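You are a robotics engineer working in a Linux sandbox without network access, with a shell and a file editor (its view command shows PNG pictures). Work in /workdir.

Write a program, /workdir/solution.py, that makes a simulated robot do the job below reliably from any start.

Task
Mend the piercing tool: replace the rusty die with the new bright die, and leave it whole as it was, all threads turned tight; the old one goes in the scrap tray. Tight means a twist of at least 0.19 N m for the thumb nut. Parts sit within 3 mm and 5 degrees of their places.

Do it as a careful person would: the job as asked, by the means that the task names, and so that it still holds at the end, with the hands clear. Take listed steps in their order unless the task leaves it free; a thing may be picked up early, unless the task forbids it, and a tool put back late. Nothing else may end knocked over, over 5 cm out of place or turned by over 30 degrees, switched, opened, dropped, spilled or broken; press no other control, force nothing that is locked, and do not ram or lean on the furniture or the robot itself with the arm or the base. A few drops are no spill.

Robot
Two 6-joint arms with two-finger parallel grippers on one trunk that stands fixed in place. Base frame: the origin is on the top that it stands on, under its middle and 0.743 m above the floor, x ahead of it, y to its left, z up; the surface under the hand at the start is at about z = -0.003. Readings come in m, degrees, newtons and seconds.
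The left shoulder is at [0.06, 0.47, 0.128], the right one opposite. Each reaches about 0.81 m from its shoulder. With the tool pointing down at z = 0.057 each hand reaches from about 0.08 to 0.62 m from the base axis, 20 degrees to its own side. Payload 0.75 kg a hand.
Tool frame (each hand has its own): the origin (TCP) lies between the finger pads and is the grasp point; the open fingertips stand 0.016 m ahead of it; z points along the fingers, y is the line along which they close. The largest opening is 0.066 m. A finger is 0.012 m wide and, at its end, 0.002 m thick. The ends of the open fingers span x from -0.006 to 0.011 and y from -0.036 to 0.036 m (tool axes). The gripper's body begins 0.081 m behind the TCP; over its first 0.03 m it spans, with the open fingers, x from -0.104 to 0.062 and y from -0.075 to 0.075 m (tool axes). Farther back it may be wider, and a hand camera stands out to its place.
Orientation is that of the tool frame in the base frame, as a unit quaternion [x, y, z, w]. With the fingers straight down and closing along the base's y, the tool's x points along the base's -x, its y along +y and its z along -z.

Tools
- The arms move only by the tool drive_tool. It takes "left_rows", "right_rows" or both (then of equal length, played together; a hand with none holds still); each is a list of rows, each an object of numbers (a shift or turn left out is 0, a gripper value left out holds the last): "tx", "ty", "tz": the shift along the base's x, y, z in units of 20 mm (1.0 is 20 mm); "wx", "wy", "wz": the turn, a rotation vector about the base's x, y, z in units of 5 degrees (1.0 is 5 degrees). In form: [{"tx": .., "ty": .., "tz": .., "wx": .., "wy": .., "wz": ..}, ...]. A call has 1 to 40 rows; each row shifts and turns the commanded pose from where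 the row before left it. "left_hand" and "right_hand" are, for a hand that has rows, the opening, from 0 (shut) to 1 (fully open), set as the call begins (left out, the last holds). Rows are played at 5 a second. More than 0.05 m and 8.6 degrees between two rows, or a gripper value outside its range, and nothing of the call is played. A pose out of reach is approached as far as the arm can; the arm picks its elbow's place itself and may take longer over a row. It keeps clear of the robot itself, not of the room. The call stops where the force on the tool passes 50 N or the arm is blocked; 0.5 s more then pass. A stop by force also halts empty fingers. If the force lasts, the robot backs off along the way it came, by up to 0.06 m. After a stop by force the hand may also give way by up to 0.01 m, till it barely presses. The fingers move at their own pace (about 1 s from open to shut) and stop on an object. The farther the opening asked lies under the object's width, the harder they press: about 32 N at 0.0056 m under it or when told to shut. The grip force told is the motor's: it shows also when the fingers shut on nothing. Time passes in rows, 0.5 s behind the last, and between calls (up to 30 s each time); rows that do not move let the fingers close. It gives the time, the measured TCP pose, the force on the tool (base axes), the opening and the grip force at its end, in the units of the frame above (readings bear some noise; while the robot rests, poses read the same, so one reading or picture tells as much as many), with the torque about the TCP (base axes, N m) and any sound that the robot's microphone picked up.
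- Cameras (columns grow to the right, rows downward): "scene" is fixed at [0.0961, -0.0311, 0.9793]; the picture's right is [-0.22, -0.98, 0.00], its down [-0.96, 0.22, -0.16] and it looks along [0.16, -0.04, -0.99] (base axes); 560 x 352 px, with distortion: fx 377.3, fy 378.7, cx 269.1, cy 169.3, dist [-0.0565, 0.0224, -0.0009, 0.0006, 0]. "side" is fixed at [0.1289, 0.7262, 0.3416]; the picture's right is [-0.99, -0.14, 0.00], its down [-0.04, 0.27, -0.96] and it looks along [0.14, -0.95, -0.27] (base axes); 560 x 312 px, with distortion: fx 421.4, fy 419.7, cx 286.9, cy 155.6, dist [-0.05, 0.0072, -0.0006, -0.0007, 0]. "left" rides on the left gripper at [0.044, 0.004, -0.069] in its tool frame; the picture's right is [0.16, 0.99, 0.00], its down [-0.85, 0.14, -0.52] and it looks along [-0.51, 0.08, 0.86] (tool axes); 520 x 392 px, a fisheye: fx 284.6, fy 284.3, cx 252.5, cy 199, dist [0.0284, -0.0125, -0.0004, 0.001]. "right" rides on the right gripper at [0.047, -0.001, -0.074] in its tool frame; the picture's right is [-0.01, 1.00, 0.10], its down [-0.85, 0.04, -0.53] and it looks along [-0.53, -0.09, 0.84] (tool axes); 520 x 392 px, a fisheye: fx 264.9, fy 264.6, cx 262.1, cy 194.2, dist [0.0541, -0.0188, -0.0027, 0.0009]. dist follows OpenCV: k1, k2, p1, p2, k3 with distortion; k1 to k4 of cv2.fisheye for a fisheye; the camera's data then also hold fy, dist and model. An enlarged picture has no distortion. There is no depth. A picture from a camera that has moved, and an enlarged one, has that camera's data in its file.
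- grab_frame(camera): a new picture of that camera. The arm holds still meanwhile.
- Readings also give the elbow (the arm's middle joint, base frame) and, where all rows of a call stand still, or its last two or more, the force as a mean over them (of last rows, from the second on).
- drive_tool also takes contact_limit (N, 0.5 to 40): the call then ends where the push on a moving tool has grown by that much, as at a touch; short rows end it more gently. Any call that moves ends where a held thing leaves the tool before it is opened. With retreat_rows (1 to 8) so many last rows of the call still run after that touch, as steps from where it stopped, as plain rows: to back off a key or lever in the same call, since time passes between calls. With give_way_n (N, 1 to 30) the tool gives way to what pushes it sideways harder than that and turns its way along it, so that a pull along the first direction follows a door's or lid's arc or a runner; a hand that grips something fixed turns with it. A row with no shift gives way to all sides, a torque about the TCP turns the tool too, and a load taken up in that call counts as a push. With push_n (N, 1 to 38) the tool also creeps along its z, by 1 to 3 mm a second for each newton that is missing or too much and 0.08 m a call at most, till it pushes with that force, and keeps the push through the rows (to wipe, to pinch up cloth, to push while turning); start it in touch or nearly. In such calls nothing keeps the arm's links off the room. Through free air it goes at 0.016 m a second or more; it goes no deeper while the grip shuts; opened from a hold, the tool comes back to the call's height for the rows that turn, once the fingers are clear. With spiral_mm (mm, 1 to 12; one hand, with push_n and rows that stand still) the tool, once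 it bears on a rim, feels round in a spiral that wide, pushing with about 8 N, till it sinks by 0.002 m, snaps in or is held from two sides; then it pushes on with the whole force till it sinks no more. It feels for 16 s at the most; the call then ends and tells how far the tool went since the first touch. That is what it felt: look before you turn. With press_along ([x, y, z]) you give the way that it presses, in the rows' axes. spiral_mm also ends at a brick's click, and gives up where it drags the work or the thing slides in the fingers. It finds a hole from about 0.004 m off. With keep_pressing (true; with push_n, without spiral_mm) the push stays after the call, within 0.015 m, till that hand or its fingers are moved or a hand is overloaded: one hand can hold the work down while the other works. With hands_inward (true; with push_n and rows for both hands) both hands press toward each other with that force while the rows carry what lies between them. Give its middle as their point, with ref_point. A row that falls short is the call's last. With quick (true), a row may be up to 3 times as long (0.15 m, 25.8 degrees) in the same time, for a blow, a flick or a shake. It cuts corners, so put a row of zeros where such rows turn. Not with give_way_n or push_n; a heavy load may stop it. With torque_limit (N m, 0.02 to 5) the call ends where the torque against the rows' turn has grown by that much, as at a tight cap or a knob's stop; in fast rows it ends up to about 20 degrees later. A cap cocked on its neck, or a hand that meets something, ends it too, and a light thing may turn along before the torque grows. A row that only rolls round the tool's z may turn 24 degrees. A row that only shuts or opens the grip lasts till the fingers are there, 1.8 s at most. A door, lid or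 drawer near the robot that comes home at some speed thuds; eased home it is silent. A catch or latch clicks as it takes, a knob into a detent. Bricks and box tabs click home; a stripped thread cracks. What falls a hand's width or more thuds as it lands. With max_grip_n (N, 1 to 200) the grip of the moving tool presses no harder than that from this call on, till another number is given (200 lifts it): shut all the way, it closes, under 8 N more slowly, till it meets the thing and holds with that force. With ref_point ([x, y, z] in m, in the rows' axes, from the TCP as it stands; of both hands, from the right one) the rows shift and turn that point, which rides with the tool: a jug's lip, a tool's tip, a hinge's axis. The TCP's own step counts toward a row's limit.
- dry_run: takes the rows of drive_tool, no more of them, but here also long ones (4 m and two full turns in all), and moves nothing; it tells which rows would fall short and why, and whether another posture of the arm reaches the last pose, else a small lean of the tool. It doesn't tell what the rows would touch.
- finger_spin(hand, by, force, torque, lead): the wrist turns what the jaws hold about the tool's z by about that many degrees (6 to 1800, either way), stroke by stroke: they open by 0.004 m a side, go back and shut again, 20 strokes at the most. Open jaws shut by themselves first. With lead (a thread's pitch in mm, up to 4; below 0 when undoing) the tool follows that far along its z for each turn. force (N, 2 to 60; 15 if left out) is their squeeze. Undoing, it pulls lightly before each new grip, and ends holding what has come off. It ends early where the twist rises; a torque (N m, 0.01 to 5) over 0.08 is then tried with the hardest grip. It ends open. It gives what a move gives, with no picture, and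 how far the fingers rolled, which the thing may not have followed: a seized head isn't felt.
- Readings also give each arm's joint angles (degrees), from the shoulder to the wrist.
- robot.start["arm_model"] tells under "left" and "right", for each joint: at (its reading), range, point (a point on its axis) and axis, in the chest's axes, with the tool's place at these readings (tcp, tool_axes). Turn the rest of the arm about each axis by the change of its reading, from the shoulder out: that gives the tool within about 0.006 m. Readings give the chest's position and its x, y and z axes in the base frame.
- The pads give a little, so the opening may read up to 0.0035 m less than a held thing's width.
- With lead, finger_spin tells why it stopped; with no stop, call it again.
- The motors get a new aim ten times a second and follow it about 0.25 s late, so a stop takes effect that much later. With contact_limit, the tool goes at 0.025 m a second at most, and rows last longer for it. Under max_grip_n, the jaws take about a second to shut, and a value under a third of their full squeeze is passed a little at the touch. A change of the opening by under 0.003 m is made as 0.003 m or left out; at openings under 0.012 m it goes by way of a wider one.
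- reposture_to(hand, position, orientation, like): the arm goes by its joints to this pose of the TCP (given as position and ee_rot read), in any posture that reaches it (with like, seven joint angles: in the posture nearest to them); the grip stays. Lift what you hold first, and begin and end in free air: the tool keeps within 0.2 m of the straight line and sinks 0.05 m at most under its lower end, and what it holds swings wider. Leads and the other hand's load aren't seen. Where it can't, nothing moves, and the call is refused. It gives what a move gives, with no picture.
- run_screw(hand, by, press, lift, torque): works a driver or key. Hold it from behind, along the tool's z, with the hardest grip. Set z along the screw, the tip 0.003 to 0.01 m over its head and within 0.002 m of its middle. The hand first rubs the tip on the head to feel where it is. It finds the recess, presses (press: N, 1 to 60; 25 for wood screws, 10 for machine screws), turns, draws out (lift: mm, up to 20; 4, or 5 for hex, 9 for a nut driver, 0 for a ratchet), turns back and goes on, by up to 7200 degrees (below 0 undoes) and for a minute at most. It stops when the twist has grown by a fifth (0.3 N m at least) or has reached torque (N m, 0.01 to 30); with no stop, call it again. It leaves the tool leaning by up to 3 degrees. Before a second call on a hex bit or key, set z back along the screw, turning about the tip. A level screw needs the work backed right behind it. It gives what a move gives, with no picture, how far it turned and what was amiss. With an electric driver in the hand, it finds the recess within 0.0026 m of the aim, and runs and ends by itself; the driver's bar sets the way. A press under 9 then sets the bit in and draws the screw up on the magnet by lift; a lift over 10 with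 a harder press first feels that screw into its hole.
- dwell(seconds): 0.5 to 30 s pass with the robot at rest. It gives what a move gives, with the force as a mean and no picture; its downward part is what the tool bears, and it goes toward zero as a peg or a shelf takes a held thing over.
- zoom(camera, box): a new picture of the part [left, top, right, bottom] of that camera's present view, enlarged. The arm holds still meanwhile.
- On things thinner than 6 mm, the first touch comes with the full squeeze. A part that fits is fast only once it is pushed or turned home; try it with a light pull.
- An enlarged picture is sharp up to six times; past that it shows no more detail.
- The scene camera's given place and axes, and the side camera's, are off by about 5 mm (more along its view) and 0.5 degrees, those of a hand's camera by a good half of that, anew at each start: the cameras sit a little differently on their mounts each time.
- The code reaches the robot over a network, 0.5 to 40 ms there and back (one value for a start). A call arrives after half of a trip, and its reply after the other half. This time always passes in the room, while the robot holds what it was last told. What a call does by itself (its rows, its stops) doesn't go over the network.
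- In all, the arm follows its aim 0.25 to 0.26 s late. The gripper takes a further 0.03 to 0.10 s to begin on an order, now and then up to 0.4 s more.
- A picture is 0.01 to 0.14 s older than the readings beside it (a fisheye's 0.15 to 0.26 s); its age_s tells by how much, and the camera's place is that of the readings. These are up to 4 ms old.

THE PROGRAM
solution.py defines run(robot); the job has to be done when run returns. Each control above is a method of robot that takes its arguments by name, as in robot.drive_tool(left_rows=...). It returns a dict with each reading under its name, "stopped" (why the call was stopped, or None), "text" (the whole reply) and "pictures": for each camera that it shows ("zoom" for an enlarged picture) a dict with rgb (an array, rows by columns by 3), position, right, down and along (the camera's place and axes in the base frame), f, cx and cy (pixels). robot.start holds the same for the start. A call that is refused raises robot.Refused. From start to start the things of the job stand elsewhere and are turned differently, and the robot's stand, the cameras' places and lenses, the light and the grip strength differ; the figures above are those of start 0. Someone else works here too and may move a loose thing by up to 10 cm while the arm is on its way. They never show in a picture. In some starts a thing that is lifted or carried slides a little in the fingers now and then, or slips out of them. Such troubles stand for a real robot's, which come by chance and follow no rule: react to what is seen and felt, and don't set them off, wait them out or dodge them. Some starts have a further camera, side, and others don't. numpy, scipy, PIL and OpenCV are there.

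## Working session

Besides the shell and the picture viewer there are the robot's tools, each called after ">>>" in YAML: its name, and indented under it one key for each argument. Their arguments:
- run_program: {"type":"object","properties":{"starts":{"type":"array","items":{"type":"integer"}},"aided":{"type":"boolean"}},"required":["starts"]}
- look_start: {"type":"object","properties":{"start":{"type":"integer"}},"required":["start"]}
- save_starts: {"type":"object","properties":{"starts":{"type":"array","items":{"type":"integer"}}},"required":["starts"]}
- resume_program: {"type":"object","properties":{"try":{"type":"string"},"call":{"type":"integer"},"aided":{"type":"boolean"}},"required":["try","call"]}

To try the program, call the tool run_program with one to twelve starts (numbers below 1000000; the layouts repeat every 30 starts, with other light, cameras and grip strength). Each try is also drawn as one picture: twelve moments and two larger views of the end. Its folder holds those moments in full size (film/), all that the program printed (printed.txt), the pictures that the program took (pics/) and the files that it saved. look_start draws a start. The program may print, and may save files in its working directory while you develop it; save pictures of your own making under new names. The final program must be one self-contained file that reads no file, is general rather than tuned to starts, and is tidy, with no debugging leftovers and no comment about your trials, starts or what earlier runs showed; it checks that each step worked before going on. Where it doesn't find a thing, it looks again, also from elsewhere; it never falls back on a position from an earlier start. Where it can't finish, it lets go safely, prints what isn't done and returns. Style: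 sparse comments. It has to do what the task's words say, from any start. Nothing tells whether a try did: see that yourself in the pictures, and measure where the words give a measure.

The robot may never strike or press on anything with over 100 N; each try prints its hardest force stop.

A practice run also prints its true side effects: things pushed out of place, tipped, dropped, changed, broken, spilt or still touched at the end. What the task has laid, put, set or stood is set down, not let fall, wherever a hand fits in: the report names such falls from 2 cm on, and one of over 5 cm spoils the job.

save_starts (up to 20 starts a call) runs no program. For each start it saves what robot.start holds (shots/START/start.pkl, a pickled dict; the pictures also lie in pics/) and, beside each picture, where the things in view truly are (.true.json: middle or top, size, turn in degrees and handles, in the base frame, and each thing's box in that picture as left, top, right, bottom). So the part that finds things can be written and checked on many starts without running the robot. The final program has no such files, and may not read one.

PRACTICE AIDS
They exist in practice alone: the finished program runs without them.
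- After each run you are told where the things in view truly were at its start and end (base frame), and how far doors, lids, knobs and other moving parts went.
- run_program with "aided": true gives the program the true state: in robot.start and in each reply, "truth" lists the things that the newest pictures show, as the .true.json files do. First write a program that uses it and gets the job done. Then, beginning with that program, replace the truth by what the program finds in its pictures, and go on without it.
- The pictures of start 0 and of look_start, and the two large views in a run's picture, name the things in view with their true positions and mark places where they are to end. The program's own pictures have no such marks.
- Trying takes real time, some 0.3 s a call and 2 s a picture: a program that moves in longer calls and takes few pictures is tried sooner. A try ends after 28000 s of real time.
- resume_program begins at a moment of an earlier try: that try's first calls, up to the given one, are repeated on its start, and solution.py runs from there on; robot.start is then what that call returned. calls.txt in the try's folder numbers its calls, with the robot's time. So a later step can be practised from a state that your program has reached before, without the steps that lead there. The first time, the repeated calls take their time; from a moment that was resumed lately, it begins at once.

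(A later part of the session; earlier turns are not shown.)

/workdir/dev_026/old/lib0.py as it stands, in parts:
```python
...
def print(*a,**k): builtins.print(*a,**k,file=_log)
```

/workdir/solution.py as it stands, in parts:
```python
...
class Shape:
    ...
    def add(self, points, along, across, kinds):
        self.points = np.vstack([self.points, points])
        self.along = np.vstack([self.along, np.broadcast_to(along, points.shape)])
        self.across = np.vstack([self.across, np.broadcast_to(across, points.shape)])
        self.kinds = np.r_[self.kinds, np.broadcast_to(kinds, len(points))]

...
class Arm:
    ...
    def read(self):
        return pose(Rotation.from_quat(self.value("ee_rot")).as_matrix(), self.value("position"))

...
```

```bash
cd /workdir && sed -n 620,1120p solution.py
```

```text
        self.home = pose(rot(rotvec(np.array(model["tool_axes"]).T)), model["tcp"] + chest)
        self.shoulder = self.pivots[1]
        self.error = np.zeros(6)
        self.aim = self.read
        if tilt_of(self.read) < 5 * DEG:
            self.aim = flat(self.read[:3, 3], yaw_of(self.read)) @ pose(DOWN)
        self.sag = self.inverse(self.aim) - self.inverse(self.read)
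        self.still = False

    def value(self, name):
        return np.array(self.reply[f"{self.side}_{name}"], float)

    @property
    def read(self):
        return pose(Rotation.from_quat(self.value("ee_rot")).as_matrix(), self.value("position"))

    @property
    def pose(self):
        return moved(self.read, self.error)

    @property
    def opening(self):
        return float(self.value("gripper_width"))

    @property
    def upthrust(self):
        return self.value("wrist_force")[2]

    @property
    def pressed(self):
        return norm(self.value("wrist_force")) > 22

    @property
    def angles(self):
        return self.value("joint angles")[JOINTS] * DEG

    def bearing(self, place):
        return np.arctan2(*(place - self.shoulder)[1::-1])

    def forward(self, angles):
        T, axes, pivots = np.eye(4), [], []
        for axis, pivot, R in zip(self.axes, self.pivots, rot(self.axes * (angles - self.home_angles)[:, None])):
            axes.append(T[:3, :3] @ axis)
            pivots.append(carry(T, pivot))
            T = T @ pose(R, pivot - R @ pivot)
        T = T @ self.home
        return T, np.hstack([np.cross(axes, T[:3, 3] - pivots), axes]).T

    def inverse(self, target):
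        bearing = self.bearing(target[:3, 3])
        angles = np.array([bearing, 0.3, 1.0, 0, 1.5, wrap(bearing - yaw_of(target))])
        for _ in range(30):
            T, jacobian = self.forward(angles)
            step = np.linalg.solve(jacobian.T @ jacobian + 1e-6 * np.eye(6), jacobian.T @ gap(target, T))
            angles += step * min(1.0, 0.4 / (abs(step).max() + 1e-12))
            if abs(step).max() < 1e-4:
                break
        return wrap(angles)

    def spans(self, target):
        """Whether the joints' ranges allow this pose with some to spare, elbow and wrist well bent."""
        goal = moved(target, -self.error)
        angles = self.inverse(goal)
        spare = np.array([4, 4, 35, 100, 3, 4]) * DEG, np.array([4, 4, 12, 100, 3, 4]) * DEG
        within = np.all((angles > self.limits[:, 0] + spare[0]) & (angles < self.limits[:, 1] - spare[1]))
        return within and angles[4] > 24 * DEG and norm(gap(goal, self.forward(angles)[0])) < 1e-3

    def path(self, start, end, pace, turn=8 * DEG):
        """Steps along a straight line, turning the way round that the wrist allows."""
        change = self.inverse(end) - self.inverse(start)
        swing = change[0] - change[5]
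        rest = rotvec(inv(spin(swing) @ start) @ end)
        way = end[:3, 3] - start[:3, 3]
        count = int(max(norm(way) / pace, (abs(swing) + norm(rest)) / turn)) + 1
        poses = [pose(spin(swing * t) @ start @ pose(rot(rest * t)), start[:3, 3] + way * t)
                 for t in np.linspace(0, 1, count + 1)]
        return [gap(b, a) for a, b in zip(poses, poses[1:])]

    def rows(self, steps):
        names = ("tx", "ty", "tz", "wx", "wy", "wz")
        return {f"{self.side}_rows": [dict(zip(names, map(float, step / ROW_UNITS))) for step in steps]}

    def passes(self, route):
        """Whether the arm gets through these poses without meeting the robot itself."""
        aims = [self.aim] + [moved(T, -self.error) for T in route]
        steps = [step for a, b in zip(aims, aims[1:]) for step in self.path(a, b, 0.1, 30 * DEG)]
        return "fall short" not in self.robot.dry_run(**self.rows(steps))["text"]

    def send(self, steps, opening=None, **options):
        if opening is not None:
            options[f"{self.side}_hand"] = float(min(1.0, opening / FULL_OPENING))
        for first in range(0, len(steps), 40):
            self.reply = self.robot.drive_tool(**self.rows(steps[first:first + 40]), **options)
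            for step in steps[first:first + 40]:
                self.aim = moved(self.aim, step)
            self.still = not np.any(steps)
            lag = gap(self.aim, self.read)
            fell_short = (norm(lag[:3]) > 0.05 or norm(lag[3:]) > 15 * DEG) and not self.pressed
            ended_early = self.reply["stopped"] or fell_short
            if ended_early or "out of reach" in self.reply["text"]:
                self.aim = self.forward(self.inverse(self.read) + self.sag)[0]
            if ended_early:
                raise Trouble(f"a move ended early ({self.reply['stopped'] or 'out of reach'})")

    def wait(self, **options):
        self.send([np.zeros(6)], **options)

    def shut(self):
        self.wait(opening=0, max_grip_n=200)
        for _ in range(3):
            before = self.opening
            self.wait()
            if before - self.opening < 0.3 * MM:
                break

    def roll(self, angle):
        count = int(abs(angle) / (20 * DEG)) + 1
        self.send([np.r_[0, 0, 0, self.aim[:3, 2] * angle / count]] * count)

    def roll_to(self, angle):
        self.roll(angle - self.angles[5])

    def move(self, target, free=True, pace=0.03, **options):
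        """One straight move, aimed beyond the joints' sag and friction; a free one also measures the sag."""
        goal = moved(target, -self.error)
        before, wanted = self.inverse(self.read), self.inverse(goal)
        if norm(gap(goal, self.forward(wanted)[0])) > 1e-3 or abs(wanted[5]) > self.limits[5, 1]:
            raise Trouble("a pose is out of reach")
        aimed = wanted + self.sag + FRICTION * np.clip((wanted - before) / (0.08 * DEG), -1, 1)
        self.send(self.path(self.aim, self.forward(aimed)[0], pace), **options)
        if free and self.pressed:
            self.move(self.pose, free=False)
            raise Trouble("the hand meets something")
        if free:
            after = self.inverse(self.read)
            lag, travel = self.inverse(self.aim) - after, after - before
            seen = np.where(abs(travel) > 0.1 * DEG, lag - FRICTION * np.sign(travel),
                            np.clip(self.sag, lag - 0.8 * FRICTION, lag + 0.8 * FRICTION))
            self.sag += np.where(abs(travel) > 3 * DEG, 0.9, 0.5) * (np.clip(seen, -4 * DEG, 4 * DEG) - self.sag)

    def settle(self, target, side=0.5 * MM, height=1 * MM, turn=0.7 * DEG):
        """Repeats the move until the hand rests at the target; the bounds widen as tries go by."""
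        sag = self.sag.copy()
        for attempt in range(24):
            miss, ease = gap(target, self.pose), max(1, attempt / 8)
            if norm(miss[:2]) < side * ease and abs(miss[2]) < height * ease and norm(miss[3:]) < turn * ease:
                return
            if attempt > 3 and norm(miss[:3]) > 6 * MM + side:
                break
            self.move(target, pace=0.015, contact_limit=TOUCH)
        self.sag = sag
        self.move(self.pose, free=False)
        raise Trouble("the hand does not get to its place")

    def lower(self, target, beyond=4 * MM, push=7):
        """Goes down in small steps until something bears the hand; tells the height left over the target."""
        give = 8 * MM * max(1, norm((target[:3, 3] - self.shoulder)[:2]) / 0.36)
        left, unloaded = self.pose[2, 3] - target[2, 3], [0]
        for z in np.arange(left - 2 * MM, -beyond - give, -2 * MM):
            self.move(shift(z=z) @ target, free=False)
            before, left = left, self.pose[2, 3] - target[2, 3]
            if before - left > 0.8 * MM:
                unloaded.append(self.upthrust)
            elif self.upthrust - np.median(unloaded) > push or left - z > give:
                break
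        return left

    def work_in(self, target):
        """Lowers the hand, rubbing to and fro wherever it catches; tells whether it got down."""
        left, depth = self.lower(target), 3 * MM
        for k in range(14):
            if left < 1.5 * MM:
                break
            aside = (1 + k / 12) * MM * np.array([np.cos(k * 155 * DEG), np.sin(k * 155 * DEG)])
            turn = spin((k % 3 - 1) * 0.7 * DEG)
            self.move(shift(*aside, left - depth) @ target @ turn, free=False, pace=1.5 * MM)
            depth = np.clip(depth + (4 - self.upthrust) * 0.1 * MM, 2 * MM, 6 * MM)
            if self.pose[2, 3] - target[2, 3] < left - 0.7 * MM:
                left = self.lower(target)
        return left < 2 * MM

    def lift(self, height):
        """Draws the hand straight up, harder if it lags; tells how far it rose."""
        start = self.pose
        for z in (min(3 * MM, height / 2), *height + np.arange(4) * 3 * MM):
            self.move(shift(z=z) @ start, free=False, pace=6 * MM)
            if z >= height and self.pose[2, 3] - start[2, 3] > height - 3 * MM:
                break
        return self.pose[2, 3] - start[2, 3]


# ---------------------------------------------------------------- seeing the bench

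BENCH = -4 * MM
TRAY_RIM, TRAY_FLOOR = 29 * MM, 4 * MM
WORK_AREA = np.array([(-0.08, -0.6, BENCH), (0.56, 0.36, BENCH)])
REST = {"left": pose(DOWN, (0.25, 0.45, 0.28)), "right": pose(DOWN, (0.27, -0.47, 0.28))}
LEAFLET_FREE = 0.36
STATIONS = ((0.36, -0.44), (0.27, -0.26), (0.36, -0.17), (0.24, -0.02), (0.09, -0.17), (0.19, -0.32))
HAND_FIELD = np.array([(80, 0, 20), (0, 70, 20), (0, -70, 20), (-30, 0, 20)]) * MM
LOOSE = (4 * MM,) * 3 + (4 * DEG,) * 3


def box_round(points, margin):
    return np.vstack([points + margin * step for step in np.r_[np.eye(3)[:2], -np.eye(3)[:2]]])


def on_bench(point):
    return np.all((point[:2] > WORK_AREA[0, :2]) & (point[:2] < WORK_AREA[1, :2]))


def tray_in(view):
    trays = [patch for patch in view.patches("red", BENCH + TRAY_RIM)
             if on_bench(patch.centre) and patch.sides.min() > 0.06 and 0.1 < patch.sides.max() < 0.24]
    return max(trays, key=lambda patch: patch.fill * patch.sides.prod(), default=None)


class Bench:
    """What the cameras have shown of the tool, its parts and the tray."""

    def __init__(self, robot, arm):
        self.robot, self.arm = robot, arm
        self.lenses = {name: View(robot.start["pictures"][name]) for name in ("scene", arm.side)}
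        self.mount = inv(arm.read) @ self.lenses[arm.side].pose
        self.tool = self.tray = self.held = self.in_hand = None
        self.unit, self.base, self.parts, self.drawings = MM, Shape(), [], []

    def at(self, x, y, z, yaw=0.0):
        return self.tool @ flat(np.array([x, y, z]) * self.unit, yaw * DEG)

    def zoom(self, camera, points):
        lens = self.lenses[camera]
        pixels = lens.project(points)
        size = np.array([lens.width, lens.height])
        low = np.clip(pixels.min(0), 0, size - 30)
        high = np.clip(pixels.max(0), low + 30, size)
        return View(self.robot.zoom(camera=camera, box=[int(v) for v in (*low, *high)])["pictures"]["zoom"])

    def scene_view(self, points=None):
        corners = np.array(list(product(*WORK_AREA.T)))
        return self.zoom("scene", corners if points is None else points)

    def hand_view(self, points=None):
        arm = self.arm
        if not arm.still:
            arm.wait()
        self.lenses[arm.side].pose = arm.pose @ self.mount
        view = self.zoom(arm.side, carry(arm.pose, HAND_FIELD) if points is None else points)
        view.pose = arm.pose @ self.mount
        view.cover = finger_bulk(arm.opening).at(arm.pose)
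        return view

    def others(self, but):
        return [part for part in self.parts if part not in (but, self.held) and not part.lost]

    def solids(self, but=None):
        return sum((part.shape.bulk().at(part.pose) for part in self.others(but)), self.base.bulk().at(self.tool))

    def tray_walls(self):
        walls = Shape()
        if self.tray is None:
            return walls
        x, y = self.tray.sides / 2
        for side in (-1, 1):
            walls.prism(rectangle(*sorted((side * x, side * (x - 6 * MM))), -y, y), -TRAY_RIM, 2 * MM)
            walls.prism(rectangle(-x, x, *sorted((side * y, side * (y - 6 * MM)))), -TRAY_RIM, 2 * MM)
        return walls.at(self.tray.pose)

    def ground(self, point, but):
        """The height of what stands on the bench at this point."""
        solids = self.solids(but)
        heights = BENCH + np.arange(70) * MM
        return next((z for z in heights[::-1] if solids.room(np.array([[*point[:2], z]])) < 0), BENCH)

    def visit(self, x, y):
        """Yields the hand's camera high over this point, or as near to it as is safe."""
        arm, place = self.arm, np.array([min(x, LEAFLET_FREE), y, 0.16])
        reach = np.clip(norm((place - arm.shoulder)[:2]), 0.2, 0.5)
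        station = flat(arm.shoulder * (1, 1, 0), arm.bearing(place)) @ pose(DOWN, (reach, 0, place[2]))
        if arm.spans(station) and arm.passes([station]):
            arm.move(station, opening=None if self.held else FULL_OPENING)
            yield self.hand_view

    def lookouts(self, nearby=False):
        """Brings the arm into position for one look after the other; yields the camera to use."""
        arm = self.arm
        if arm.pose[2, 3] < 0.12:
            arm.move(shift(z=0.125 - arm.pose[2, 3]) @ arm.pose)
        if nearby:
            yield from self.visit(*arm.pose[:2, 3])
        arm.move(REST[arm.side] if self.held is None else shift(z=-0.16) @ REST[arm.side])
        yield self.scene_view
        for station in STATIONS:
            yield from self.visit(*station)

    def find_tool(self, camera):
        model = base_shape() + plate_shape().at(shift(z=PLATE_SEAT)) + die_shape().bulk().at(shift(z=POCKET_FLOOR))
        for x in STUDS:
            model += nut_shape().bulk().at(shift(x, 0, NUT_SEAT + 1))
        nuts = [patch.centre for patch in camera().patches("brass", BENCH + 63 * MM)
                if on_bench(patch.centre) and 14 * MM < patch.sides.min() and patch.sides.max() < 45 * MM]
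        pairs = [(a, b) for a, b in combinations(nuts, 2) if 72 * MM < norm(a - b) < 96 * MM]
        for a, b in sorted(pairs, key=lambda pair: pair[0][0] + pair[1][0])[:3]:
            size = norm(a - b) / np.ptp(STUDS)
            guess = flat(((a + b) / 2) * (1, 1, 0) + UP * BENCH, np.arctan2(*(a - b)[1::-1]))
            view = camera(box_round(np.array([a, b]), 0.085))
            guesses = [guess @ spin(turn * DEG) for turn in (0, 180, -2, 2, 178, 182)]
            fit = match(view, model.at(np.eye(4), size), guesses, (4 * MM, 4 * MM, 0, 0, 0, 2 * DEG, 0.03), 0.012)
            if fit and fit.share > 0.68:
                self.tool, self.unit = fit.pose, size * fit.size
                self.base = base_shape().at(np.eye(4), self.unit)
                return True
        return False

    def find_tray(self, camera):
        view = camera()
        if self.held:
            view.blank(box_round(carry(self.arm.pose @ self.in_hand, self.held.shape.points), 3 * MM))
        tray = tray_in(view)
        self.tray = tray or self.tray
        return tray is not None

    def find_drawings(self):
        """Notes where the leaflet shows parts, so that these are not taken for real ones."""
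        front = max(LEAFLET_FREE, self.tool[0, 3] + 0.12)
        view = self.scene_view(np.array(list(product((front, 0.65), (-0.45, 0.1), [BENCH]))))
        self.drawings = [patch.centre for colour in ("blue", "brass") for patch in view.patches(colour, BENCH)
                         if patch.centre[0] > front and patch.sides.min() > 12 * MM and patch.fill > 0.6]

    def on_leaflet(self, point):
        return any(point[0] - x > 0.4 * abs(point[1] - y) - 0.035 for x, y, _ in self.drawings)

    def find(self, part, camera, within=np.inf):
        """Looks for a part by its colour and shape, no farther than `within` from its last place."""
        def distance(patch):
            return norm(view.on_level(view.project(patch.centre), part.place[2]) - part.place)

        def unlikeness(patch):
            return norm(np.log(np.sort(patch.sides) / part.size[1::-1])) - patch.fill + distance(patch)

        part.lost, view = True, camera()
        patches = [patch for patch in view.patches(part.colour, BENCH + part.size[2])
                   if on_bench(patch.centre) and not self.on_leaflet(patch.centre)
                   and patch.sides.min() > 0.3 * part.size[1] and distance(patch) < within]
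        places = [patch.centre for patch in sorted(patches, key=unlikeness)[:5]]
        for place in places if within == np.inf else places[:2] + [part.place]:
            pixel = view.project(place)
            for _ in range(3):
                ground = self.ground(place, part)
                place = view.on_level(pixel, ground + 0.7 * part.size[2])
            close = camera(box_round(place[None], 0.6 * part.size[0] + 0.015))
            close.cover += self.solids(part).at(shift(z=-3 * MM))
            if self.recognises(part, close, self.examine(part, close, close.project(place), ground)):
                return True
        return False

    def examine(self, part, view, pixel, ground):
        """The best fit at this pixel of the part, lying in any way that it can."""
        props = self.solids(part) + self.tray_walls()

        def lies(T):
            return part.balances(T) or props.room(carry(T, part.shape.points[::7])) < 8 * MM

        def guesses(fallen):
            for T in part.attitudes(fallen):
                height = -carry(T, part.shape.points - part.middle)[:, 2].min()
                yield pose(T, view.on_level(pixel, ground + height)) @ shift(*-part.middle)

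        freedom = np.array(LOOSE) * (1, 1, 1, 2, 2, 2)
        fit = best_fit((match(view, part.shape, filter(lies, guesses(fallen)), freedom, 0.02) for fallen in (0, 1)), 0.97)
        fit = fit and best_fit((match(view, part.shape, alike, freedom, 0.01) for alike in part.lookalikes(fit.pose)), 1)
        return fit if fit and lies(fit.pose) else None

    def recognises(self, part, view, fit):
        """Takes a fit as the part's pose unless it is poor, has the wrong colour or shows the part's twin."""
        if not fit or fit.share < (0.65 if fit.pose[2, 2] > 0.8 else 0.6):
            return False
        middle = carry(fit.pose, part.middle)
        inside, around = (view.colours(middle + reach * (fit.edges.points - middle)) for reach in (0.5, 1.4))
        colour = np.median(inside, 0)
        if part.colour == ("bright" if colour.min() < 0.68 * colour.max() else "rust"):
            return False
        if part.colour in HUES and fit.share < 0.85 and np.any(tinted(inside[None], part.colour), 0).mean() < 0.4:
            return False
        if part.colour == "bright" and part.lost and tilt_of(fit.pose) > 25 * DEG:
            if np.percentile(inside, 75) < 1.3 * np.median(around):
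                return False
        if any(norm(middle - twin.place) < part.size[2] for twin in self.others(part) if twin.period == part.period):
            return False
        part.seen_at(fit.pose)
        return True

    def search(self, name, find, nearby=False):
        if not any(find(camera) for camera in self.lookouts(nearby)):
            raise Trouble(f"the {name} is nowhere to be seen")

    def look_for(self, part, nearby):
        def find(camera):
            if not (self.find(part, camera) and (part.place[0] < LEAFLET_FREE or self.confirms(part))):
                part.pose, part.lost = last, True
            return not part.lost

        last, part.lost = part.pose, True
        self.search(part.name, find, nearby)

    def confirms(self, part):
        """Looks from a second side, from which a drawing on the leaflet would seem to lie elsewhere."""
        place = part.place
        aims = carry(flat(place, self.arm.bearing(place)), [(-0.05, -0.04, 0), (-0.05, 0.04, 0)])
        x, y, _ = max(aims, key=lambda aim: norm(aim - self.arm.pose[:3, 3]))
        return any(self.visit(x, y)) and self.sight(part, 0.02) and norm((part.place - place)[:2]) < 0.02

    def calibrate(self):
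        """Finds from the fingertips how the camera sits on the hand."""
        edges = finger_edges(self.arm.opening)
        view = self.hand_view(box_round(carry(self.arm.pose, edges.points), 5 * MM))
        view.cover = Shape()
        guesses = [self.arm.pose @ shift(z=z * MM) for z in (0, -2, 2, -4, 4, -6, 6, -9, 9)]
        fit = match(view, edges, guesses, (4 * MM,) * 3, 0.01)
        if not fit or fit.share < 0.75:
            raise Trouble("the hand's camera does not show the fingertips")
        self.mount = inv(fit.pose) @ view.pose

    def locate(self):
        """Finds from the tool's base where the hand truly is."""
        view = self.hand_view()
        hand = self.arm.pose
        if self.held:
            view.cover += self.held.shape.bulk().at(hand @ self.in_hand)
        model = self.base + self.solids().at(inv(self.tool))
        far = (moved(self.tool, (0, 0, z * MM, x * DEG, y * DEG, yaw * DEG)) for z in (0, -12, 12)
               for yaw in (0, -3, 3, -6, 6, -9, 9) for x, y in product((0, -4, 4), repeat=2))
        searches = ([self.tool], np.array(LOOSE) * 0.3, 0.008), (far, LOOSE, 0.04)
        fit = best_fit((match(view, model, *search) for search in searches), 0.75)
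        if not fit or fit.share < 0.55:
            raise Trouble("the hand's camera does not show the tool")
        self.arm.error = gap(self.tool @ inv(fit.pose) @ hand, self.arm.read)

    def sight(self, part, span=0.01):
        """Measures the pose of a part near where it is thought to be."""
        guess = part.pose = self.arm.pose @ self.in_hand if part is self.held else part.pose
        view = self.hand_view(box_round(carry(guess, part.shape.points), span * 0.7))
        view.cover += self.solids(part).at(shift(z=-1 * MM))
        near = part.all_ways(guess) if part.round else [guess @ spin(turn * DEG) for turn in (0, -4, 4)]
        fits = (match(view, part.shape, guesses, LOOSE, span) for guesses in (near, self.wider(part, guess)))
        if not self.recognises(part, view, best_fit(fits, 0.86)):
            return False
        if part is self.held:
            self.in_hand = inv(self.arm.pose) @ part.pose
        return True

    def wider(self, part, guess):
        closing = guess[:3, :3].T @ self.arm.pose[:3, 1]
        tilts = (0, -6, 6, -13, 13, -22, 22) if part is self.held else (0,)
        for z, tilt in product((0, -4, 4, -8), tilts):
            T = shift(z=z * MM) @ part.turned(guess, pose(rot(closing * tilt * DEG)))
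            yield from [T] if part is self.held and not part.round else part.all_ways(T)


# ---------------------------------------------------------------- the job

LEANS = np.array([-46, -32, 0, 20, 35]) * DEG
SWINGS = [*map(lean, np.linspace(LEANS[0], LEANS[-1], 42)), *(pose(rot((roll * DEG, 0, 0))) for roll in (-38, 38))]
STROKE = 160 * DEG
COARSE_TURN, FINE_TURN = 7 * DEG, 2 * DEG
TIGHT, TIGHT_ENOUGH = 0.38, 0.24


def righting(in_hand):
    """How near to upright a swing of the hand can bring its load, and that swing."""
    misses = [np.arccos(np.clip(swing[2, :3] @ DOWN @ in_hand[:3, 2], -1, 1)) + 0.1 * tilt_of(swing) for swing in SWINGS]
    return min(misses), SWINGS[np.argmin(misses)]


class Job:
    def __init__(self, robot):
        self.robot = robot
        self.arm = Arm(robot, "right")
        self.bench = Bench(robot, self.arm)
        self.setbacks = 0

    def list_parts(self):
        at, size = self.bench.at, self.bench.unit

        def part(name, shape, colour, period, grip_height, x, z, free):
            return Part(name, shape.at(np.eye(4), size), colour, period * DEG, grip_height * size, at(x, 0, z),
                        (free - z) * size)

        self.nuts = [part(f"{side} thumb nut", nut_shape(), "brass", 11.25, 4.5, x, NUT_SEAT, STUD_TOP)
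                     for side, x in zip(("left", "right"), STUDS)]
        self.plate = part("stripper plate", plate_shape(), "blue", 180, 2, 0, PLATE_SEAT, STUD_TOP)
        self.rusty = part("rusty die", die_shape(), "rust", 360, 8, 0, POCKET_FLOOR, DECK)
        self.bright = part("bright die", die_shape(), "bright", 360, 9, 0, POCKET_FLOOR, DECK)
        self.bench.parts = [*self.nuts, self.plate, self.rusty, self.bright]
        for nut, side in zip(self.nuts, np.sign(STUDS)):
            nut.spots = [at(side * x, y, DECK) for x, y in ((33, 48), (-33, 48), (0, 52))]
        self.plate.spots = [at(x, -22, DECK, yaw) for x in (-68, 68) for yaw in (-90, 90)]
        for die in (self.rusty, self.bright):
            die.spots = [at(x, -28, DECK, yaw) for x in (61, -61) for yaw in (0, 180)]

    def survey(self):
```

```bash
cd /workdir && sed -n 1120,1605p solution.py
```

```text
    def survey(self):
        arm, bench = self.arm, self.bench
        Arm(self.robot, "left").move(REST["left"])
        bench.search("piercing tool", bench.find_tool)
        self.list_parts()
        bench.search(self.bright.name, lambda camera: bench.find(self.bright, camera))
        bench.search("scrap tray", bench.find_tray)
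        bench.find_drawings()
        for yaw in (90, 130, 50):
            arm.move(bench.at(0, 10, 150, yaw) @ pose(DOWN), opening=FULL_OPENING)
            with suppress(Trouble):
                bench.calibrate()
                return bench.locate()
        raise Trouble("the hand's camera does not show the tool")

    # ------------------------------------------------------------ moving about

    def outline(self, opening=None):
        """Points on the fingers and on what they hold, in the hand's frame."""
        points = finger_points(opening or self.arm.opening).reshape(-1, 3)
        held = self.bench.held
        return np.vstack([points, carry(self.bench.in_hand, held.shape.points)]) if held else points

    def route(self, target):
        """Up, and across to over the target, clear of everything on the tool."""
        here = self.arm.pose
        if not self.bench.held:
            target = shift(*-0.05 * target[:2, 2]) @ target
        margin = 8 * MM + 0.05 * norm((target - here)[:2, 3])
        top = self.bench.at(0, 0, PILLAR_TOP + 3)[2, 3] + margin
        return [shift(z=max(0, top - carry(T, self.outline())[:, 2].min())) @ T for T in (here, target)]

    def travel(self, target, **options):
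        up, over = self.route(target)
        if self.setbacks:
            options["contact_limit"] = TOUCH
        if up[2, 3] > self.arm.pose[2, 3] + 2 * MM:
            self.arm.move(up, pace=0.012)
        self.arm.move(over, **options)

    def choose(self, options, part):
        """Of (cost, hand pose, opening, ...) options, the best that the arm reaches with room for the hand."""
        obstacles = self.bench.solids(part).at(shift(z=-1.5 * MM)) + self.bench.tray_walls()
        ahead = max(self.bench.at(0, 70, 0)[0, 3], part.pose[0, 3] + 0.02)

        def price(option):
            cost, hand, opening = option[:3]
            fingers, body = carry(hand, finger_points(opening).reshape(-1, 3)), carry(hand, BODY)
            # The leaflet may stand right behind the farthest thing, leaning away.
            leaflet = (ahead + 0.6 * body[:, 2] - body[:, 0]).min()
            cost += max(0, 4 - obstacles.room(fingers) / MM) * 2 + max(0, -leaflet / MM) * 0.2
            cost += 50 * (obstacles.room(carry(hand, self.outline(opening))) < 0)
            cost += 8 * sum(norm(gap(hand, failed)[3:]) < 10 * DEG for failed in part.tried)
            return cost + max(0, self.arm.inverse(hand)[2] / DEG - 145) * 0.3

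        for option in sorted(options, key=price):
            hand = option[1]
            route, body = self.route(hand) + [hand @ shift(z=-0.04), shift(z=-6 * MM) @ hand], carry(hand, BODY)
            roomy = obstacles.room(body) > 12 * MM and body[:, 2].min() > BENCH + 6 * MM
            if roomy and self.arm.spans(hand) and self.arm.spans(route[1]) and self.arm.passes(route):
                return option[1:]
        raise Trouble(f"the hand cannot get at the {part.name}")

    # ------------------------------------------------------------ picking and placing

    def suits(self, part, in_hand):
        """Whether a part that is held like this can be put in its seat."""
        if part.round:
            return norm(in_hand[:2, 3]) < 2.5 * MM and tilt_of(in_hand) < 4 * DEG and in_hand[2, 3] < 26 * MM
        hand = part.seat @ inv(in_hand)
        tips = carry(hand, finger_points(part.size[1]).reshape(-1, 3))[:, 2].min()
        return (abs(in_hand[1, 1]) > 0.9 and abs(in_hand[0, 3]) < 15 * MM and tilt_of(in_hand) < 16 * DEG
                and tips > self.bench.at(0, 0, DECK)[2, 3] and self.arm.spans(hand))

    def grips(self, part):
        top, lowest = part.pose[:3, 2], carry(part.pose, part.shape.points)[:, 2].min()
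        to_turn = not part.upright and part is not self.rusty
        tilts = LEANS if to_turn else np.array([0, -12, 12, -24, 24]) * DEG
        plays = (6, 3) if part.upright else (12, 6, 3)
        offsets = np.array([0, -30, 30] if part is self.plate else [0]) * MM
        for (axis, way, width), tilt, play, x in product(part.widths(yaw_of(self.bench.tool)), tilts, plays, offsets):
            opening = min(width + 2 * play * MM, FULL_OPENING)
            up = top if part.upright else unit(UP - axis * axis[2])
            frame = pose(np.c_[np.cross(axis, up), axis, up], carry(part.pose, (x, 0, part.grip_height + PAD)))
            hand = frame @ lean(tilt) @ pose(DOWN, (4 * MM * abs(tilt), 0, TIP - PAD))
            hand[2, 3] += max(0, lowest + 1.5 * MM - carry(hand, finger_points(opening))[..., 2].min())
            in_hand = inv(hand) @ part.pose
            cost = 30 * righting(in_hand)[0] if to_turn else 4 * (not self.suits(part, in_hand)) + 7 * abs(tilt)
            if opening > width + 5 * MM and carry(inv(hand), frame[:3, 3])[2] < TIP + 1 * MM:
                cost += 5 * tilt_of(hand) + 40 * abs(axis[2]) + 6 / play + 0.75 * way[1] + 0.3 * abs(x) / MM
                yield cost, hand, opening, width

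    def over_tool(self):
        return norm(carry(inv(self.bench.tool), self.arm.pose[:3, 3])[:2]) < 0.085

    def follow(self, part, hand, span):
        """The hand's pose, corrected for where the part is seen now; None if the grip has to be planned anew."""
        expected = part.pose
        self.sight(part, span)
        step = gap(part.drift(expected) @ hand, hand)
        if norm(step * (1, 1, 1, 0.03, 0.03, 0.03)) > 7 * MM:
            return None
        return moved(hand, step if part.upright else step * (1, 1, 1, 0, 0, 1))

    def make_room(self, hand, opening):
        """Spreads the fingers close over a part, which eases the tray's wall away from it."""
        self.arm.wait(opening=13 * MM)
        self.arm.settle(hand, 2.5 * MM, 1.5 * MM, 2 * DEG)
        self.arm.wait(opening=opening + 14 * MM)
        self.arm.wait(opening=opening)

    def approach(self, part):
        """Brings the open fingers close before the part; tells the pose and the width of the grip."""
        for again in range(4):
            grips = [(cost + 5 * again * norm(gap(hand, self.arm.pose)[3:]), hand, *rest)
                     for cost, hand, *rest in self.grips(part)]
            hand, opening, width = self.choose(grips, part)
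            self.travel(hand, opening=opening)
            if self.over_tool():
                self.bench.locate()
            hand = self.follow(part, hand, 0.02)
            if hand is None:
                continue
            touch = hand @ shift(z=carry(inv(hand) @ part.pose, part.shape.points)[:, 2].min() - TIP)
            if not self.over_tool() and self.bench.tray_walls().room(carry(hand, self.outline(opening))) < 14 * MM:
                self.make_room(touch @ shift(z=-4 * MM), opening)
            self.arm.settle(touch @ shift(z=-8 * MM), 1.5 * MM, 2 * MM, 1.5 * DEG)
            hand = self.follow(part, hand, 0.006)
            if hand is not None:
                return hand, width
        raise Trouble(f"the {part.name} does not keep its place")

    def grip(self, part):
        arm = self.arm
        hand, width = self.approach(part)
        with suppress(Trouble):
            arm.settle(hand, 0.7 * MM)
        if norm(gap(hand, arm.pose)[:3]) > 5 * MM:
            raise Trouble(f"the fingers do not get round the {part.name}")
        arm.shut()
        if not -3 * MM < arm.opening - width < (3.5 if part.sits(part.lead_in) else 1.3) * MM:
            raise Trouble(f"the fingers did not close cleanly on the {part.name}")

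    def take(self, part):
        arm, bench = self.arm, self.bench
        if part.lost or (self.setbacks > 1 and not part.sits(part.lead_in)):
            bench.look_for(part, nearby=self.setbacks % 3 < 2)
        try:
            self.grip(part)
        except Trouble:
            if self.setbacks:
                part.tried.append(arm.pose)
            raise
        bench.held, bench.in_hand, part.tried = part, inv(arm.pose) @ part.pose, []
        height = part.lead_in + 6 * MM if part.sits(part.lead_in) else 10 * MM
        if arm.lift(height) < height - 7 * MM:
            raise Trouble(f"the {part.name} does not come up")

    def sight(self, part, span):
        if not (self.bench.sight(part, span) or self.bench.find(part, self.bench.hand_view, 0.03)):
            raise Trouble(f"the {part.name} is not where it was")

    def check_hold(self, part):
        if self.arm.opening < 8 * MM:
            raise Trouble(f"the {part.name} is not in the fingers")
        if not self.bench.sight(part, 0.007):
            if self.setbacks % 3 == 2:
                self.turn_up(part)
            raise Trouble(f"the {part.name} cannot be made out in the fingers")

    def let_go(self):
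        arm, bench = self.arm, self.bench
        arm.wait(opening=arm.opening + 10 * MM)
        if bench.held:
            bench.held.pose, bench.held = arm.pose @ bench.in_hand, None
        arm.move(arm.pose @ shift(z=-25 * MM), pace=8 * MM)

    def crowding(self, points, wanted):
        """By how many millimetres the points are too near the tray or the waiting bright die."""
        loose, die = self.bench.tray_walls(), self.bright
        if die is not self.bench.held and not die.lost and not die.sits():
            loose += die.shape.at(die.pose)
        return max(0, wanted - loose.room(points)) / MM

    def put_aside(self, part):
        arm, bench = self.arm, self.bench
        self.check_hold(part)
        options = []
        for rank, spot in enumerate(part.spots):
            if part.round:
                spot = spot @ spin(yaw_of(bench.at(0, 0, 0, 180) @ pose(DOWN) @ bench.in_hand) - yaw_of(spot))
            crowding = self.crowding(carry(spot, part.shape.points), 30 * MM)
            options.append((rank / 2 + crowding, spot @ inv(bench.in_hand), arm.opening + 10 * MM, spot))
        hand, _, spot = self.choose(options, part)
        self.travel(hand)
        bench.locate()
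        self.check_hold(part)
        hand = spot @ inv(bench.in_hand)
        arm.settle(shift(z=20 * MM) @ hand, 1.2 * MM, 3 * MM, 1.5 * DEG)
        arm.settle(shift(z=4 * MM) @ hand, 1.2 * MM, 1.5 * MM, 1.5 * DEG)
        if arm.lower(hand, push=5) > 5 * MM:
            part.spots.append(part.spots.pop(0))
            raise Trouble(f"something lies under the {part.name}")
        self.let_go()
        self.sight(part, 0.008)

    def ensure_suits(self, part):
        self.check_hold(part)
        if not self.suits(part, self.bench.in_hand):
            self.put_aside(part)
            raise Trouble(f"the {part.name} needs another grip")

    def insert(self, part):
        arm, bench = self.arm, self.bench
        self.ensure_suits(part)
        self.travel(part.seat @ inv(bench.in_hand))
        arm.settle(shift(z=part.lead_in + 14 * MM) @ part.seat @ inv(bench.in_hand), 1.5 * MM, 2 * MM, 1.5 * DEG)
        bench.locate()
        for aside in [(0, 0), (0, 0), *circle((0, 0), 0.8 * MM, 5)]:
            arm.settle(shift(z=part.lead_in + 5 * MM) @ part.seat @ inv(bench.in_hand), 1 * MM, 1.5 * MM)
            self.ensure_suits(part)
            bench.locate()
            hand = part.seat @ shift(*aside) @ inv(bench.in_hand)
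            arm.settle(shift(z=part.lead_in + 2.5 * MM) @ hand, 0.4 * MM, turn=0.5 * DEG)
            if arm.work_in(hand):
                break
            arm.lift(hand[2, 3] + part.lead_in + 6 * MM - arm.pose[2, 3])
            self.check_hold(part)
        else:
            raise Trouble(f"the {part.name} does not go in")
        self.let_go()
        bench.locate()
        self.sight(part, 0.006)
        if not part.sits():
            raise Trouble(f"the {part.name} does not sit right")

    def bearing_on(self, spot, turn, swing):
        """The pose in which a hand that is turned and swung like this sets its load on the spot."""
        hand = spin(self.arm.bearing(spot) + turn) @ swing @ pose(DOWN)
        load = carry(hand @ self.bench.in_hand, self.bench.held.middle)
        return pose(hand, spot - (*load[:2], carry(hand, self.outline())[:, 2].min()))

    def set_down(self, hand):
        self.travel(hand)
        self.arm.settle(shift(z=14 * MM) @ hand, 4 * MM, 4 * MM, 3 * DEG)
        self.arm.lower(hand, beyond=15 * MM, push=5)
        self.let_go()
        self.arm.move(shift(z=0.04) @ self.arm.pose)

    def turn_up(self, part):
        """Swings the hand over, so that a part that lay on a wrong face is set down nearer to upright."""
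        arm, bench = self.arm, self.bench
        swing = righting(bench.in_hand)[1]
        spots = [bench.at(x, y, 0)[:3, 3] for x, y in ((90, -115), (170, -70), (0, -120), (190, 40), (-170, 30))]
        spots.sort(key=lambda spot: spot[0] < arm.shoulder[0])
        options = [(rank + self.crowding(spot[None], 70 * MM) + abs(np.cos(2 * turn)),
                    self.bearing_on(spot, turn, swing), arm.opening + 10 * MM)
                   for (rank, spot), turn in product(enumerate(spots), np.arange(-7, 8) * 22.5 * DEG)]
        self.set_down(self.choose(options, part)[0])
        part.lost = True

    def over_tray(self):
        """The hand's pose that puts the held die on the tray's floor, the more leaning the farther the reach."""
        spot = self.bench.tray.innermost() + UP * (TRAY_FLOOR - TRAY_RIM)
        options = [((tilt + abs(turn)) / 10, self.bearing_on(spot, turn * DEG, lean(-tilt * DEG)),
                    self.arm.opening + 10 * MM) for tilt, turn in product(range(0, 56, 5), (0, -25, 25))]
        return self.choose(options, self.rusty)[0]

    def scrap(self, die):
        bench = self.bench
        self.check_hold(die)
        for _ in range(4):
            expected = bench.tray.centre
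            self.travel(self.over_tray())
            if not bench.find_tray(bench.hand_view) or bench.tray.inset(bench.tray.innermost()) < 0.038:
                bench.search("scrap tray", bench.find_tray, nearby=self.setbacks % 2)
            elif norm(bench.tray.centre - expected) < 0.05:
                break
        else:
            raise Trouble("the hand does not get over the scrap tray")
        self.set_down(self.over_tray())
        if not self.scrapped(bench.hand_view):
            self.sight(die, 0.02)
            if bench.tray.inset(die.place) < 5 * MM:
                raise Trouble("the rusty die is not in the scrap tray")

    def scrapped(self, camera):
        view = camera()
        tray = tray_in(view)
        return tray and any(15 * MM < die.sides.min() and die.sides.max() < 80 * MM and tray.inset(die.centre) > 10 * MM
                            for die in view.patches("rust", BENCH + TRAY_FLOOR + self.rusty.size[2]))

    # ------------------------------------------------------------ the thumb nuts

    def on_stud(self, nut, wrist, height):
        """The hand's pose round a nut that stands so high over its seat, with the wrist at this angle."""
        place = carry(nut.seat, UP * (height + nut.grip_height + TIP))
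        hand = flat(place, self.arm.bearing(place)) @ pose(DOWN)
        return hand @ spin(wrist - self.arm.inverse(moved(hand, -self.arm.error))[5])

    def height_of(self, nut):
        if not self.bench.sight(nut, 0.005):
            raise Trouble(f"the {nut.name} is not on its stud")
        return nut.pose[2, 3] - nut.seat[2, 3]

    def grip_on_stud(self, nut, wrist):
        arm = self.arm
        opening = nut.size[0] + 16 * MM
        if norm(carry(inv(nut.pose), arm.pose[:3, 3]) - UP * (nut.grip_height + TIP)) < 8 * MM:
            arm.wait(opening=opening)
            arm.roll_to(wrist)
        else:
            self.travel(self.on_stud(nut, wrist, 30 * MM), opening=opening)
            self.bench.locate()
            arm.settle(self.on_stud(nut, wrist, self.height_of(nut) + 16 * MM), 1.5 * MM, 2 * MM, 1.5 * DEG)
            self.bench.locate()
        height = self.height_of(nut)
        arm.settle(self.on_stud(nut, wrist, height), 0.7 * MM)
        arm.shut()
        if abs(arm.opening - nut.size[0]) > 3.5 * MM:
            raise Trouble(f"the fingers missed the {nut.name}")
        return height

    def comes_away(self):
        """Pulls lightly; if the nut holds, the pull is taken off again."""
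        arm = self.arm
        here, aim = arm.pose, arm.aim
        arm.move(shift(z=7 * MM) @ here, free=False, pace=4 * MM)
        if arm.pose[2, 3] - here[2, 3] > 2.5 * MM:
            return True
        arm.send(arm.path(arm.aim, aim, 0.02))
        return False

    def unscrew(self, nut):
        arm, bench = self.arm, self.bench
        for _ in range(16):
            self.grip_on_stud(nut, STROKE)
            in_hand = inv(arm.pose) @ nut.pose
            arm.roll_to(-STROKE)
            if self.comes_away():
                bench.held, bench.in_hand = nut, in_hand
                arm.lift(5 * MM)
                return
            nut.pose = shift(z=PITCH * MM * STROKE / np.pi) @ nut.pose
        raise Trouble(f"the {nut.name} does not come off")

    def start_thread(self, nut):
        arm, bench = self.arm, self.bench
        self.ensure_suits(nut)
        self.travel(self.on_stud(nut, -STROKE, nut.lead_in + 15 * MM))
        for aside in [(0, 0), (0, 0), *circle((0, 0), 1 * MM, 4)]:
            bench.locate()
            arm.settle(self.on_stud(nut, -STROKE, nut.lead_in + 10 * MM), 1 * MM, 1.5 * MM)
            self.ensure_suits(nut)
            bench.locate()
            hand = self.on_stud(nut, -STROKE, 0)
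            hand[:3, 3] += carry(nut.seat, (*aside, nut.lead_in)) - (hand @ bench.in_hand)[:3, 3]
            arm.settle(shift(z=3 * MM) @ hand, 0.4 * MM)
            arm.lower(hand, beyond=0)
            arm.roll_to(STROKE)
            self.idle_torques = [arm.value("torque")[2]]
            if not self.comes_away():
                nut.pose, bench.held = arm.pose @ bench.in_hand, None
                return
            arm.lift(5 * MM)
            arm.roll_to(-STROKE)
        raise Trouble(f"the {nut.name} does not take the thread")

    def twist(self):
        return self.arm.value("torque")[2] - np.clip(np.median(self.idle_torques), 0, 0.3)

    def tighten(self, nut):
        """Runs the nut down, its last turn step by step, until the twist is reached."""
        arm = self.arm
        for _ in range(14):
            height = self.grip_on_stud(nut, -STROKE)
            free = (height - 1.5 * MM) / (PITCH * MM) * 360 * DEG
            if free > 20 * DEG:
                arm.roll_to(min(free - STROKE, STROKE))
                self.idle_torques.append(arm.value("torque")[2])
            nut.pose = shift(z=-np.clip(height, 0, PITCH * MM * STROKE / np.pi)) @ nut.pose
            twists, step = [], FINE_TURN
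            while arm.angles[5] < STROKE - 2 * DEG and len(twists) < 16 and max(twists, default=0) < TIGHT:
                arm.roll(step)
                twists = twists + [self.twist()] if self.twist() > 0.1 else []
                step = FINE_TURN if twists else COARSE_TURN
            if len(twists) == 16 or max(twists, default=0) >= TIGHT:
                arm.wait()
                if min(twists[-1], self.twist()) > TIGHT_ENOUGH:
                    return self.let_go()
        raise Trouble(f"the {nut.name} does not get tight")

    # ------------------------------------------------------------ the sequence

    def recover(self):
        """Brings hand and knowledge into a state from which a step can be tried again."""
        arm, bench = self.arm, self.bench
        arm.wait()
        if bench.held and arm.opening < 8 * MM:
            bench.held.pose, bench.held.lost, bench.held = arm.pose @ bench.in_hand, True, None
        if not bench.held:
            arm.wait(opening=max(arm.opening + 8 * MM, 40 * MM))
        arm.move(self.route(arm.pose)[0], pace=8 * MM)

    def attempt(self, step, *arguments, tries=4):
        for self.setbacks in range(tries):
            try:
                return step(*arguments)
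            except Trouble:
                if self.setbacks == tries - 1:
                    raise
                with suppress(Trouble):
                    self.recover()

    def bring(self, part, deliver):
        def step():
            for _ in range(5):
                if self.bench.held is not part:
                    self.take(part)
                if part.upright or part is self.rusty:
                    return deliver(part)
                self.turn_up(part)
            raise Trouble(f"the {part.name} does not come upright")

        self.attempt(step, tries=10)

    def take_off_nuts(self):
        for nut in self.nuts:
            self.attempt(self.unscrew, nut)
            self.bring(nut, self.put_aside)

    def discard_rusty_die(self):
        try:
            self.bring(self.rusty, self.scrap)
        except Trouble:
            self.recover()
            if self.bench.held or not any(map(self.scrapped, self.bench.lookouts())):
                raise

    def put_on_nuts(self):
        for nut in self.nuts:
            self.bring(nut, self.start_thread)
            self.attempt(self.tighten, nut)

    def inspect(self):
        self.travel(self.bench.at(0, 15, 110, 90) @ pose(DOWN), opening=FULL_OPENING)
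        self.bench.locate()
        for part in self.nuts:
            if not (self.bench.sight(part, 0.005) and part.sits(2 * MM)):
                raise Trouble(f"the {part.name} does not sit right")

    def withdraw(self):
        arm = self.arm
        if self.bench.held:
            with suppress(Trouble):
                self.put_aside(self.bench.held)
        if self.bench.held:
            with suppress(Trouble):
                arm.lower(pose(arm.pose, (*arm.pose[:2, 3], BENCH + TIP)))
        with suppress(Trouble):
            self.let_go()
        with suppress(Trouble):
            self.travel(REST["right"])

    def run(self):
        steps = [("finding the tool, the bright die and the tray", lambda: self.attempt(self.survey, tries=1)),
                 ("taking off the thumb nuts", self.take_off_nuts),
                 ("lifting off the stripper plate", lambda: self.bring(self.plate, self.put_aside)),
                 ("putting the rusty die in the scrap tray", self.discard_rusty_die),
                 ("fitting the bright die", lambda: self.bring(self.bright, self.insert)),
                 ("putting back the stripper plate", lambda: self.bring(self.plate, self.insert)),
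                 ("tightening the thumb nuts", self.put_on_nuts),
                 ("the last check", lambda: self.attempt(self.inspect, tries=2))]
        try:
            while steps:
                steps[0][1]()
                steps.pop(0)
            print("Done: the bright die is fitted, both nuts are tight and the rusty die is in the scrap tray.")
        except (Trouble, self.robot.Refused) as trouble:
            print(f"Stopped: {trouble}. Not done: {'; '.join(name for name, _ in steps)}.")
        finally:
            self.withdraw()


def run(robot):
    Job(robot).run()
```

```bash
cd /workdir && awk 'length>122{print FILENAME": "FNR": "length}' solution.py; python3 -m pyflakes solution.py 2>&1 | head; python3 - <<'E'
import re,ast
s=open('solution.py').read()
t=ast.parse(s)
names=set()
for n in ast.walk(t):
    if isinstance(n,(ast.FunctionDef,ast.ClassDef)): names.add(n.name)
for n in t.body:
    if isinstance(n,ast.Assign):
        for x in ast.walk(n.targets[0]):
            if isinstance(x,ast.Name): names.add(x.id)
for n in ast.walk(t):
    if isinstance(n,ast.Attribute) and isinstance(n.ctx,ast.Store): names.add(n.attr)
for n in sorted(names):
    if len(re.findall(r'\b'+n+r'\b',s))<2: print('unused',n)
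E
grep -n "open(\|print(\|truth" solution.py; cat rep.py | head -60
```

```text
solution.py: 495: 124
python3.13: No module named pyflakes
unused __add__
1597:            print("Done: the bright die is fitted, both nuts are tight and the rusty die is in the scrap tray.")
1599:            print(f"Stopped: {trouble}. Not done: {'; '.join(name for name, _ in steps)}.")
import sys,glob,re
for f in sorted(glob.glob(f'runs/{sys.argv[1]}*/log.txt')):
    L=open(f).read().split('\n'); print('==',f[5:-8],'work_in',[' '.join(l.split()[3:5]).replace('True ','').replace('False ','F') for l in L if 'work_in' in l],'weak',[l.split()[0]+':'+l.split()[3][:4] for l in L if 'weak' in l][:12],'F',[max(abs(float(x)) for x in re.findall(r'-?\d+\.\d',l.split('FORCE')[1])) for l in L if 'FORCE' in l][:8])
    print('   tw',[[float(x) for x in re.findall(r'-?\d+\.\d+',l.split('let_go')[1])][-4:] for l in L if 'let_go  [' in l],'maxsettle',max([int(l.split()[3]) for l in L if ' settle  ' in l and '!!' not in l] or [0]))
    T=[l for l in L if 'TROUBLE' in l or ('TEXT' in l and 'TEXT None' in l)]
    for l in T[:int(sys.argv[2]) if len(sys.argv)>2 else 4]: print('  ',' '.join(l.split())[:210])
    import numpy as np
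    last=None
    for l in L:
        if 'shut ' in l: last=None
        if 'in hand' in l and 'True' in l:
            v=np.array([float(x) for x in re.findall(r'-?\d+\.\d*',l.split('in hand')[1])])
            if last is not None and abs(v-last).max()>1.2: print('   SLIDE',l.split()[0],' '.join(l.split()[3:6]),(v-last).round(1))
            last=v
```

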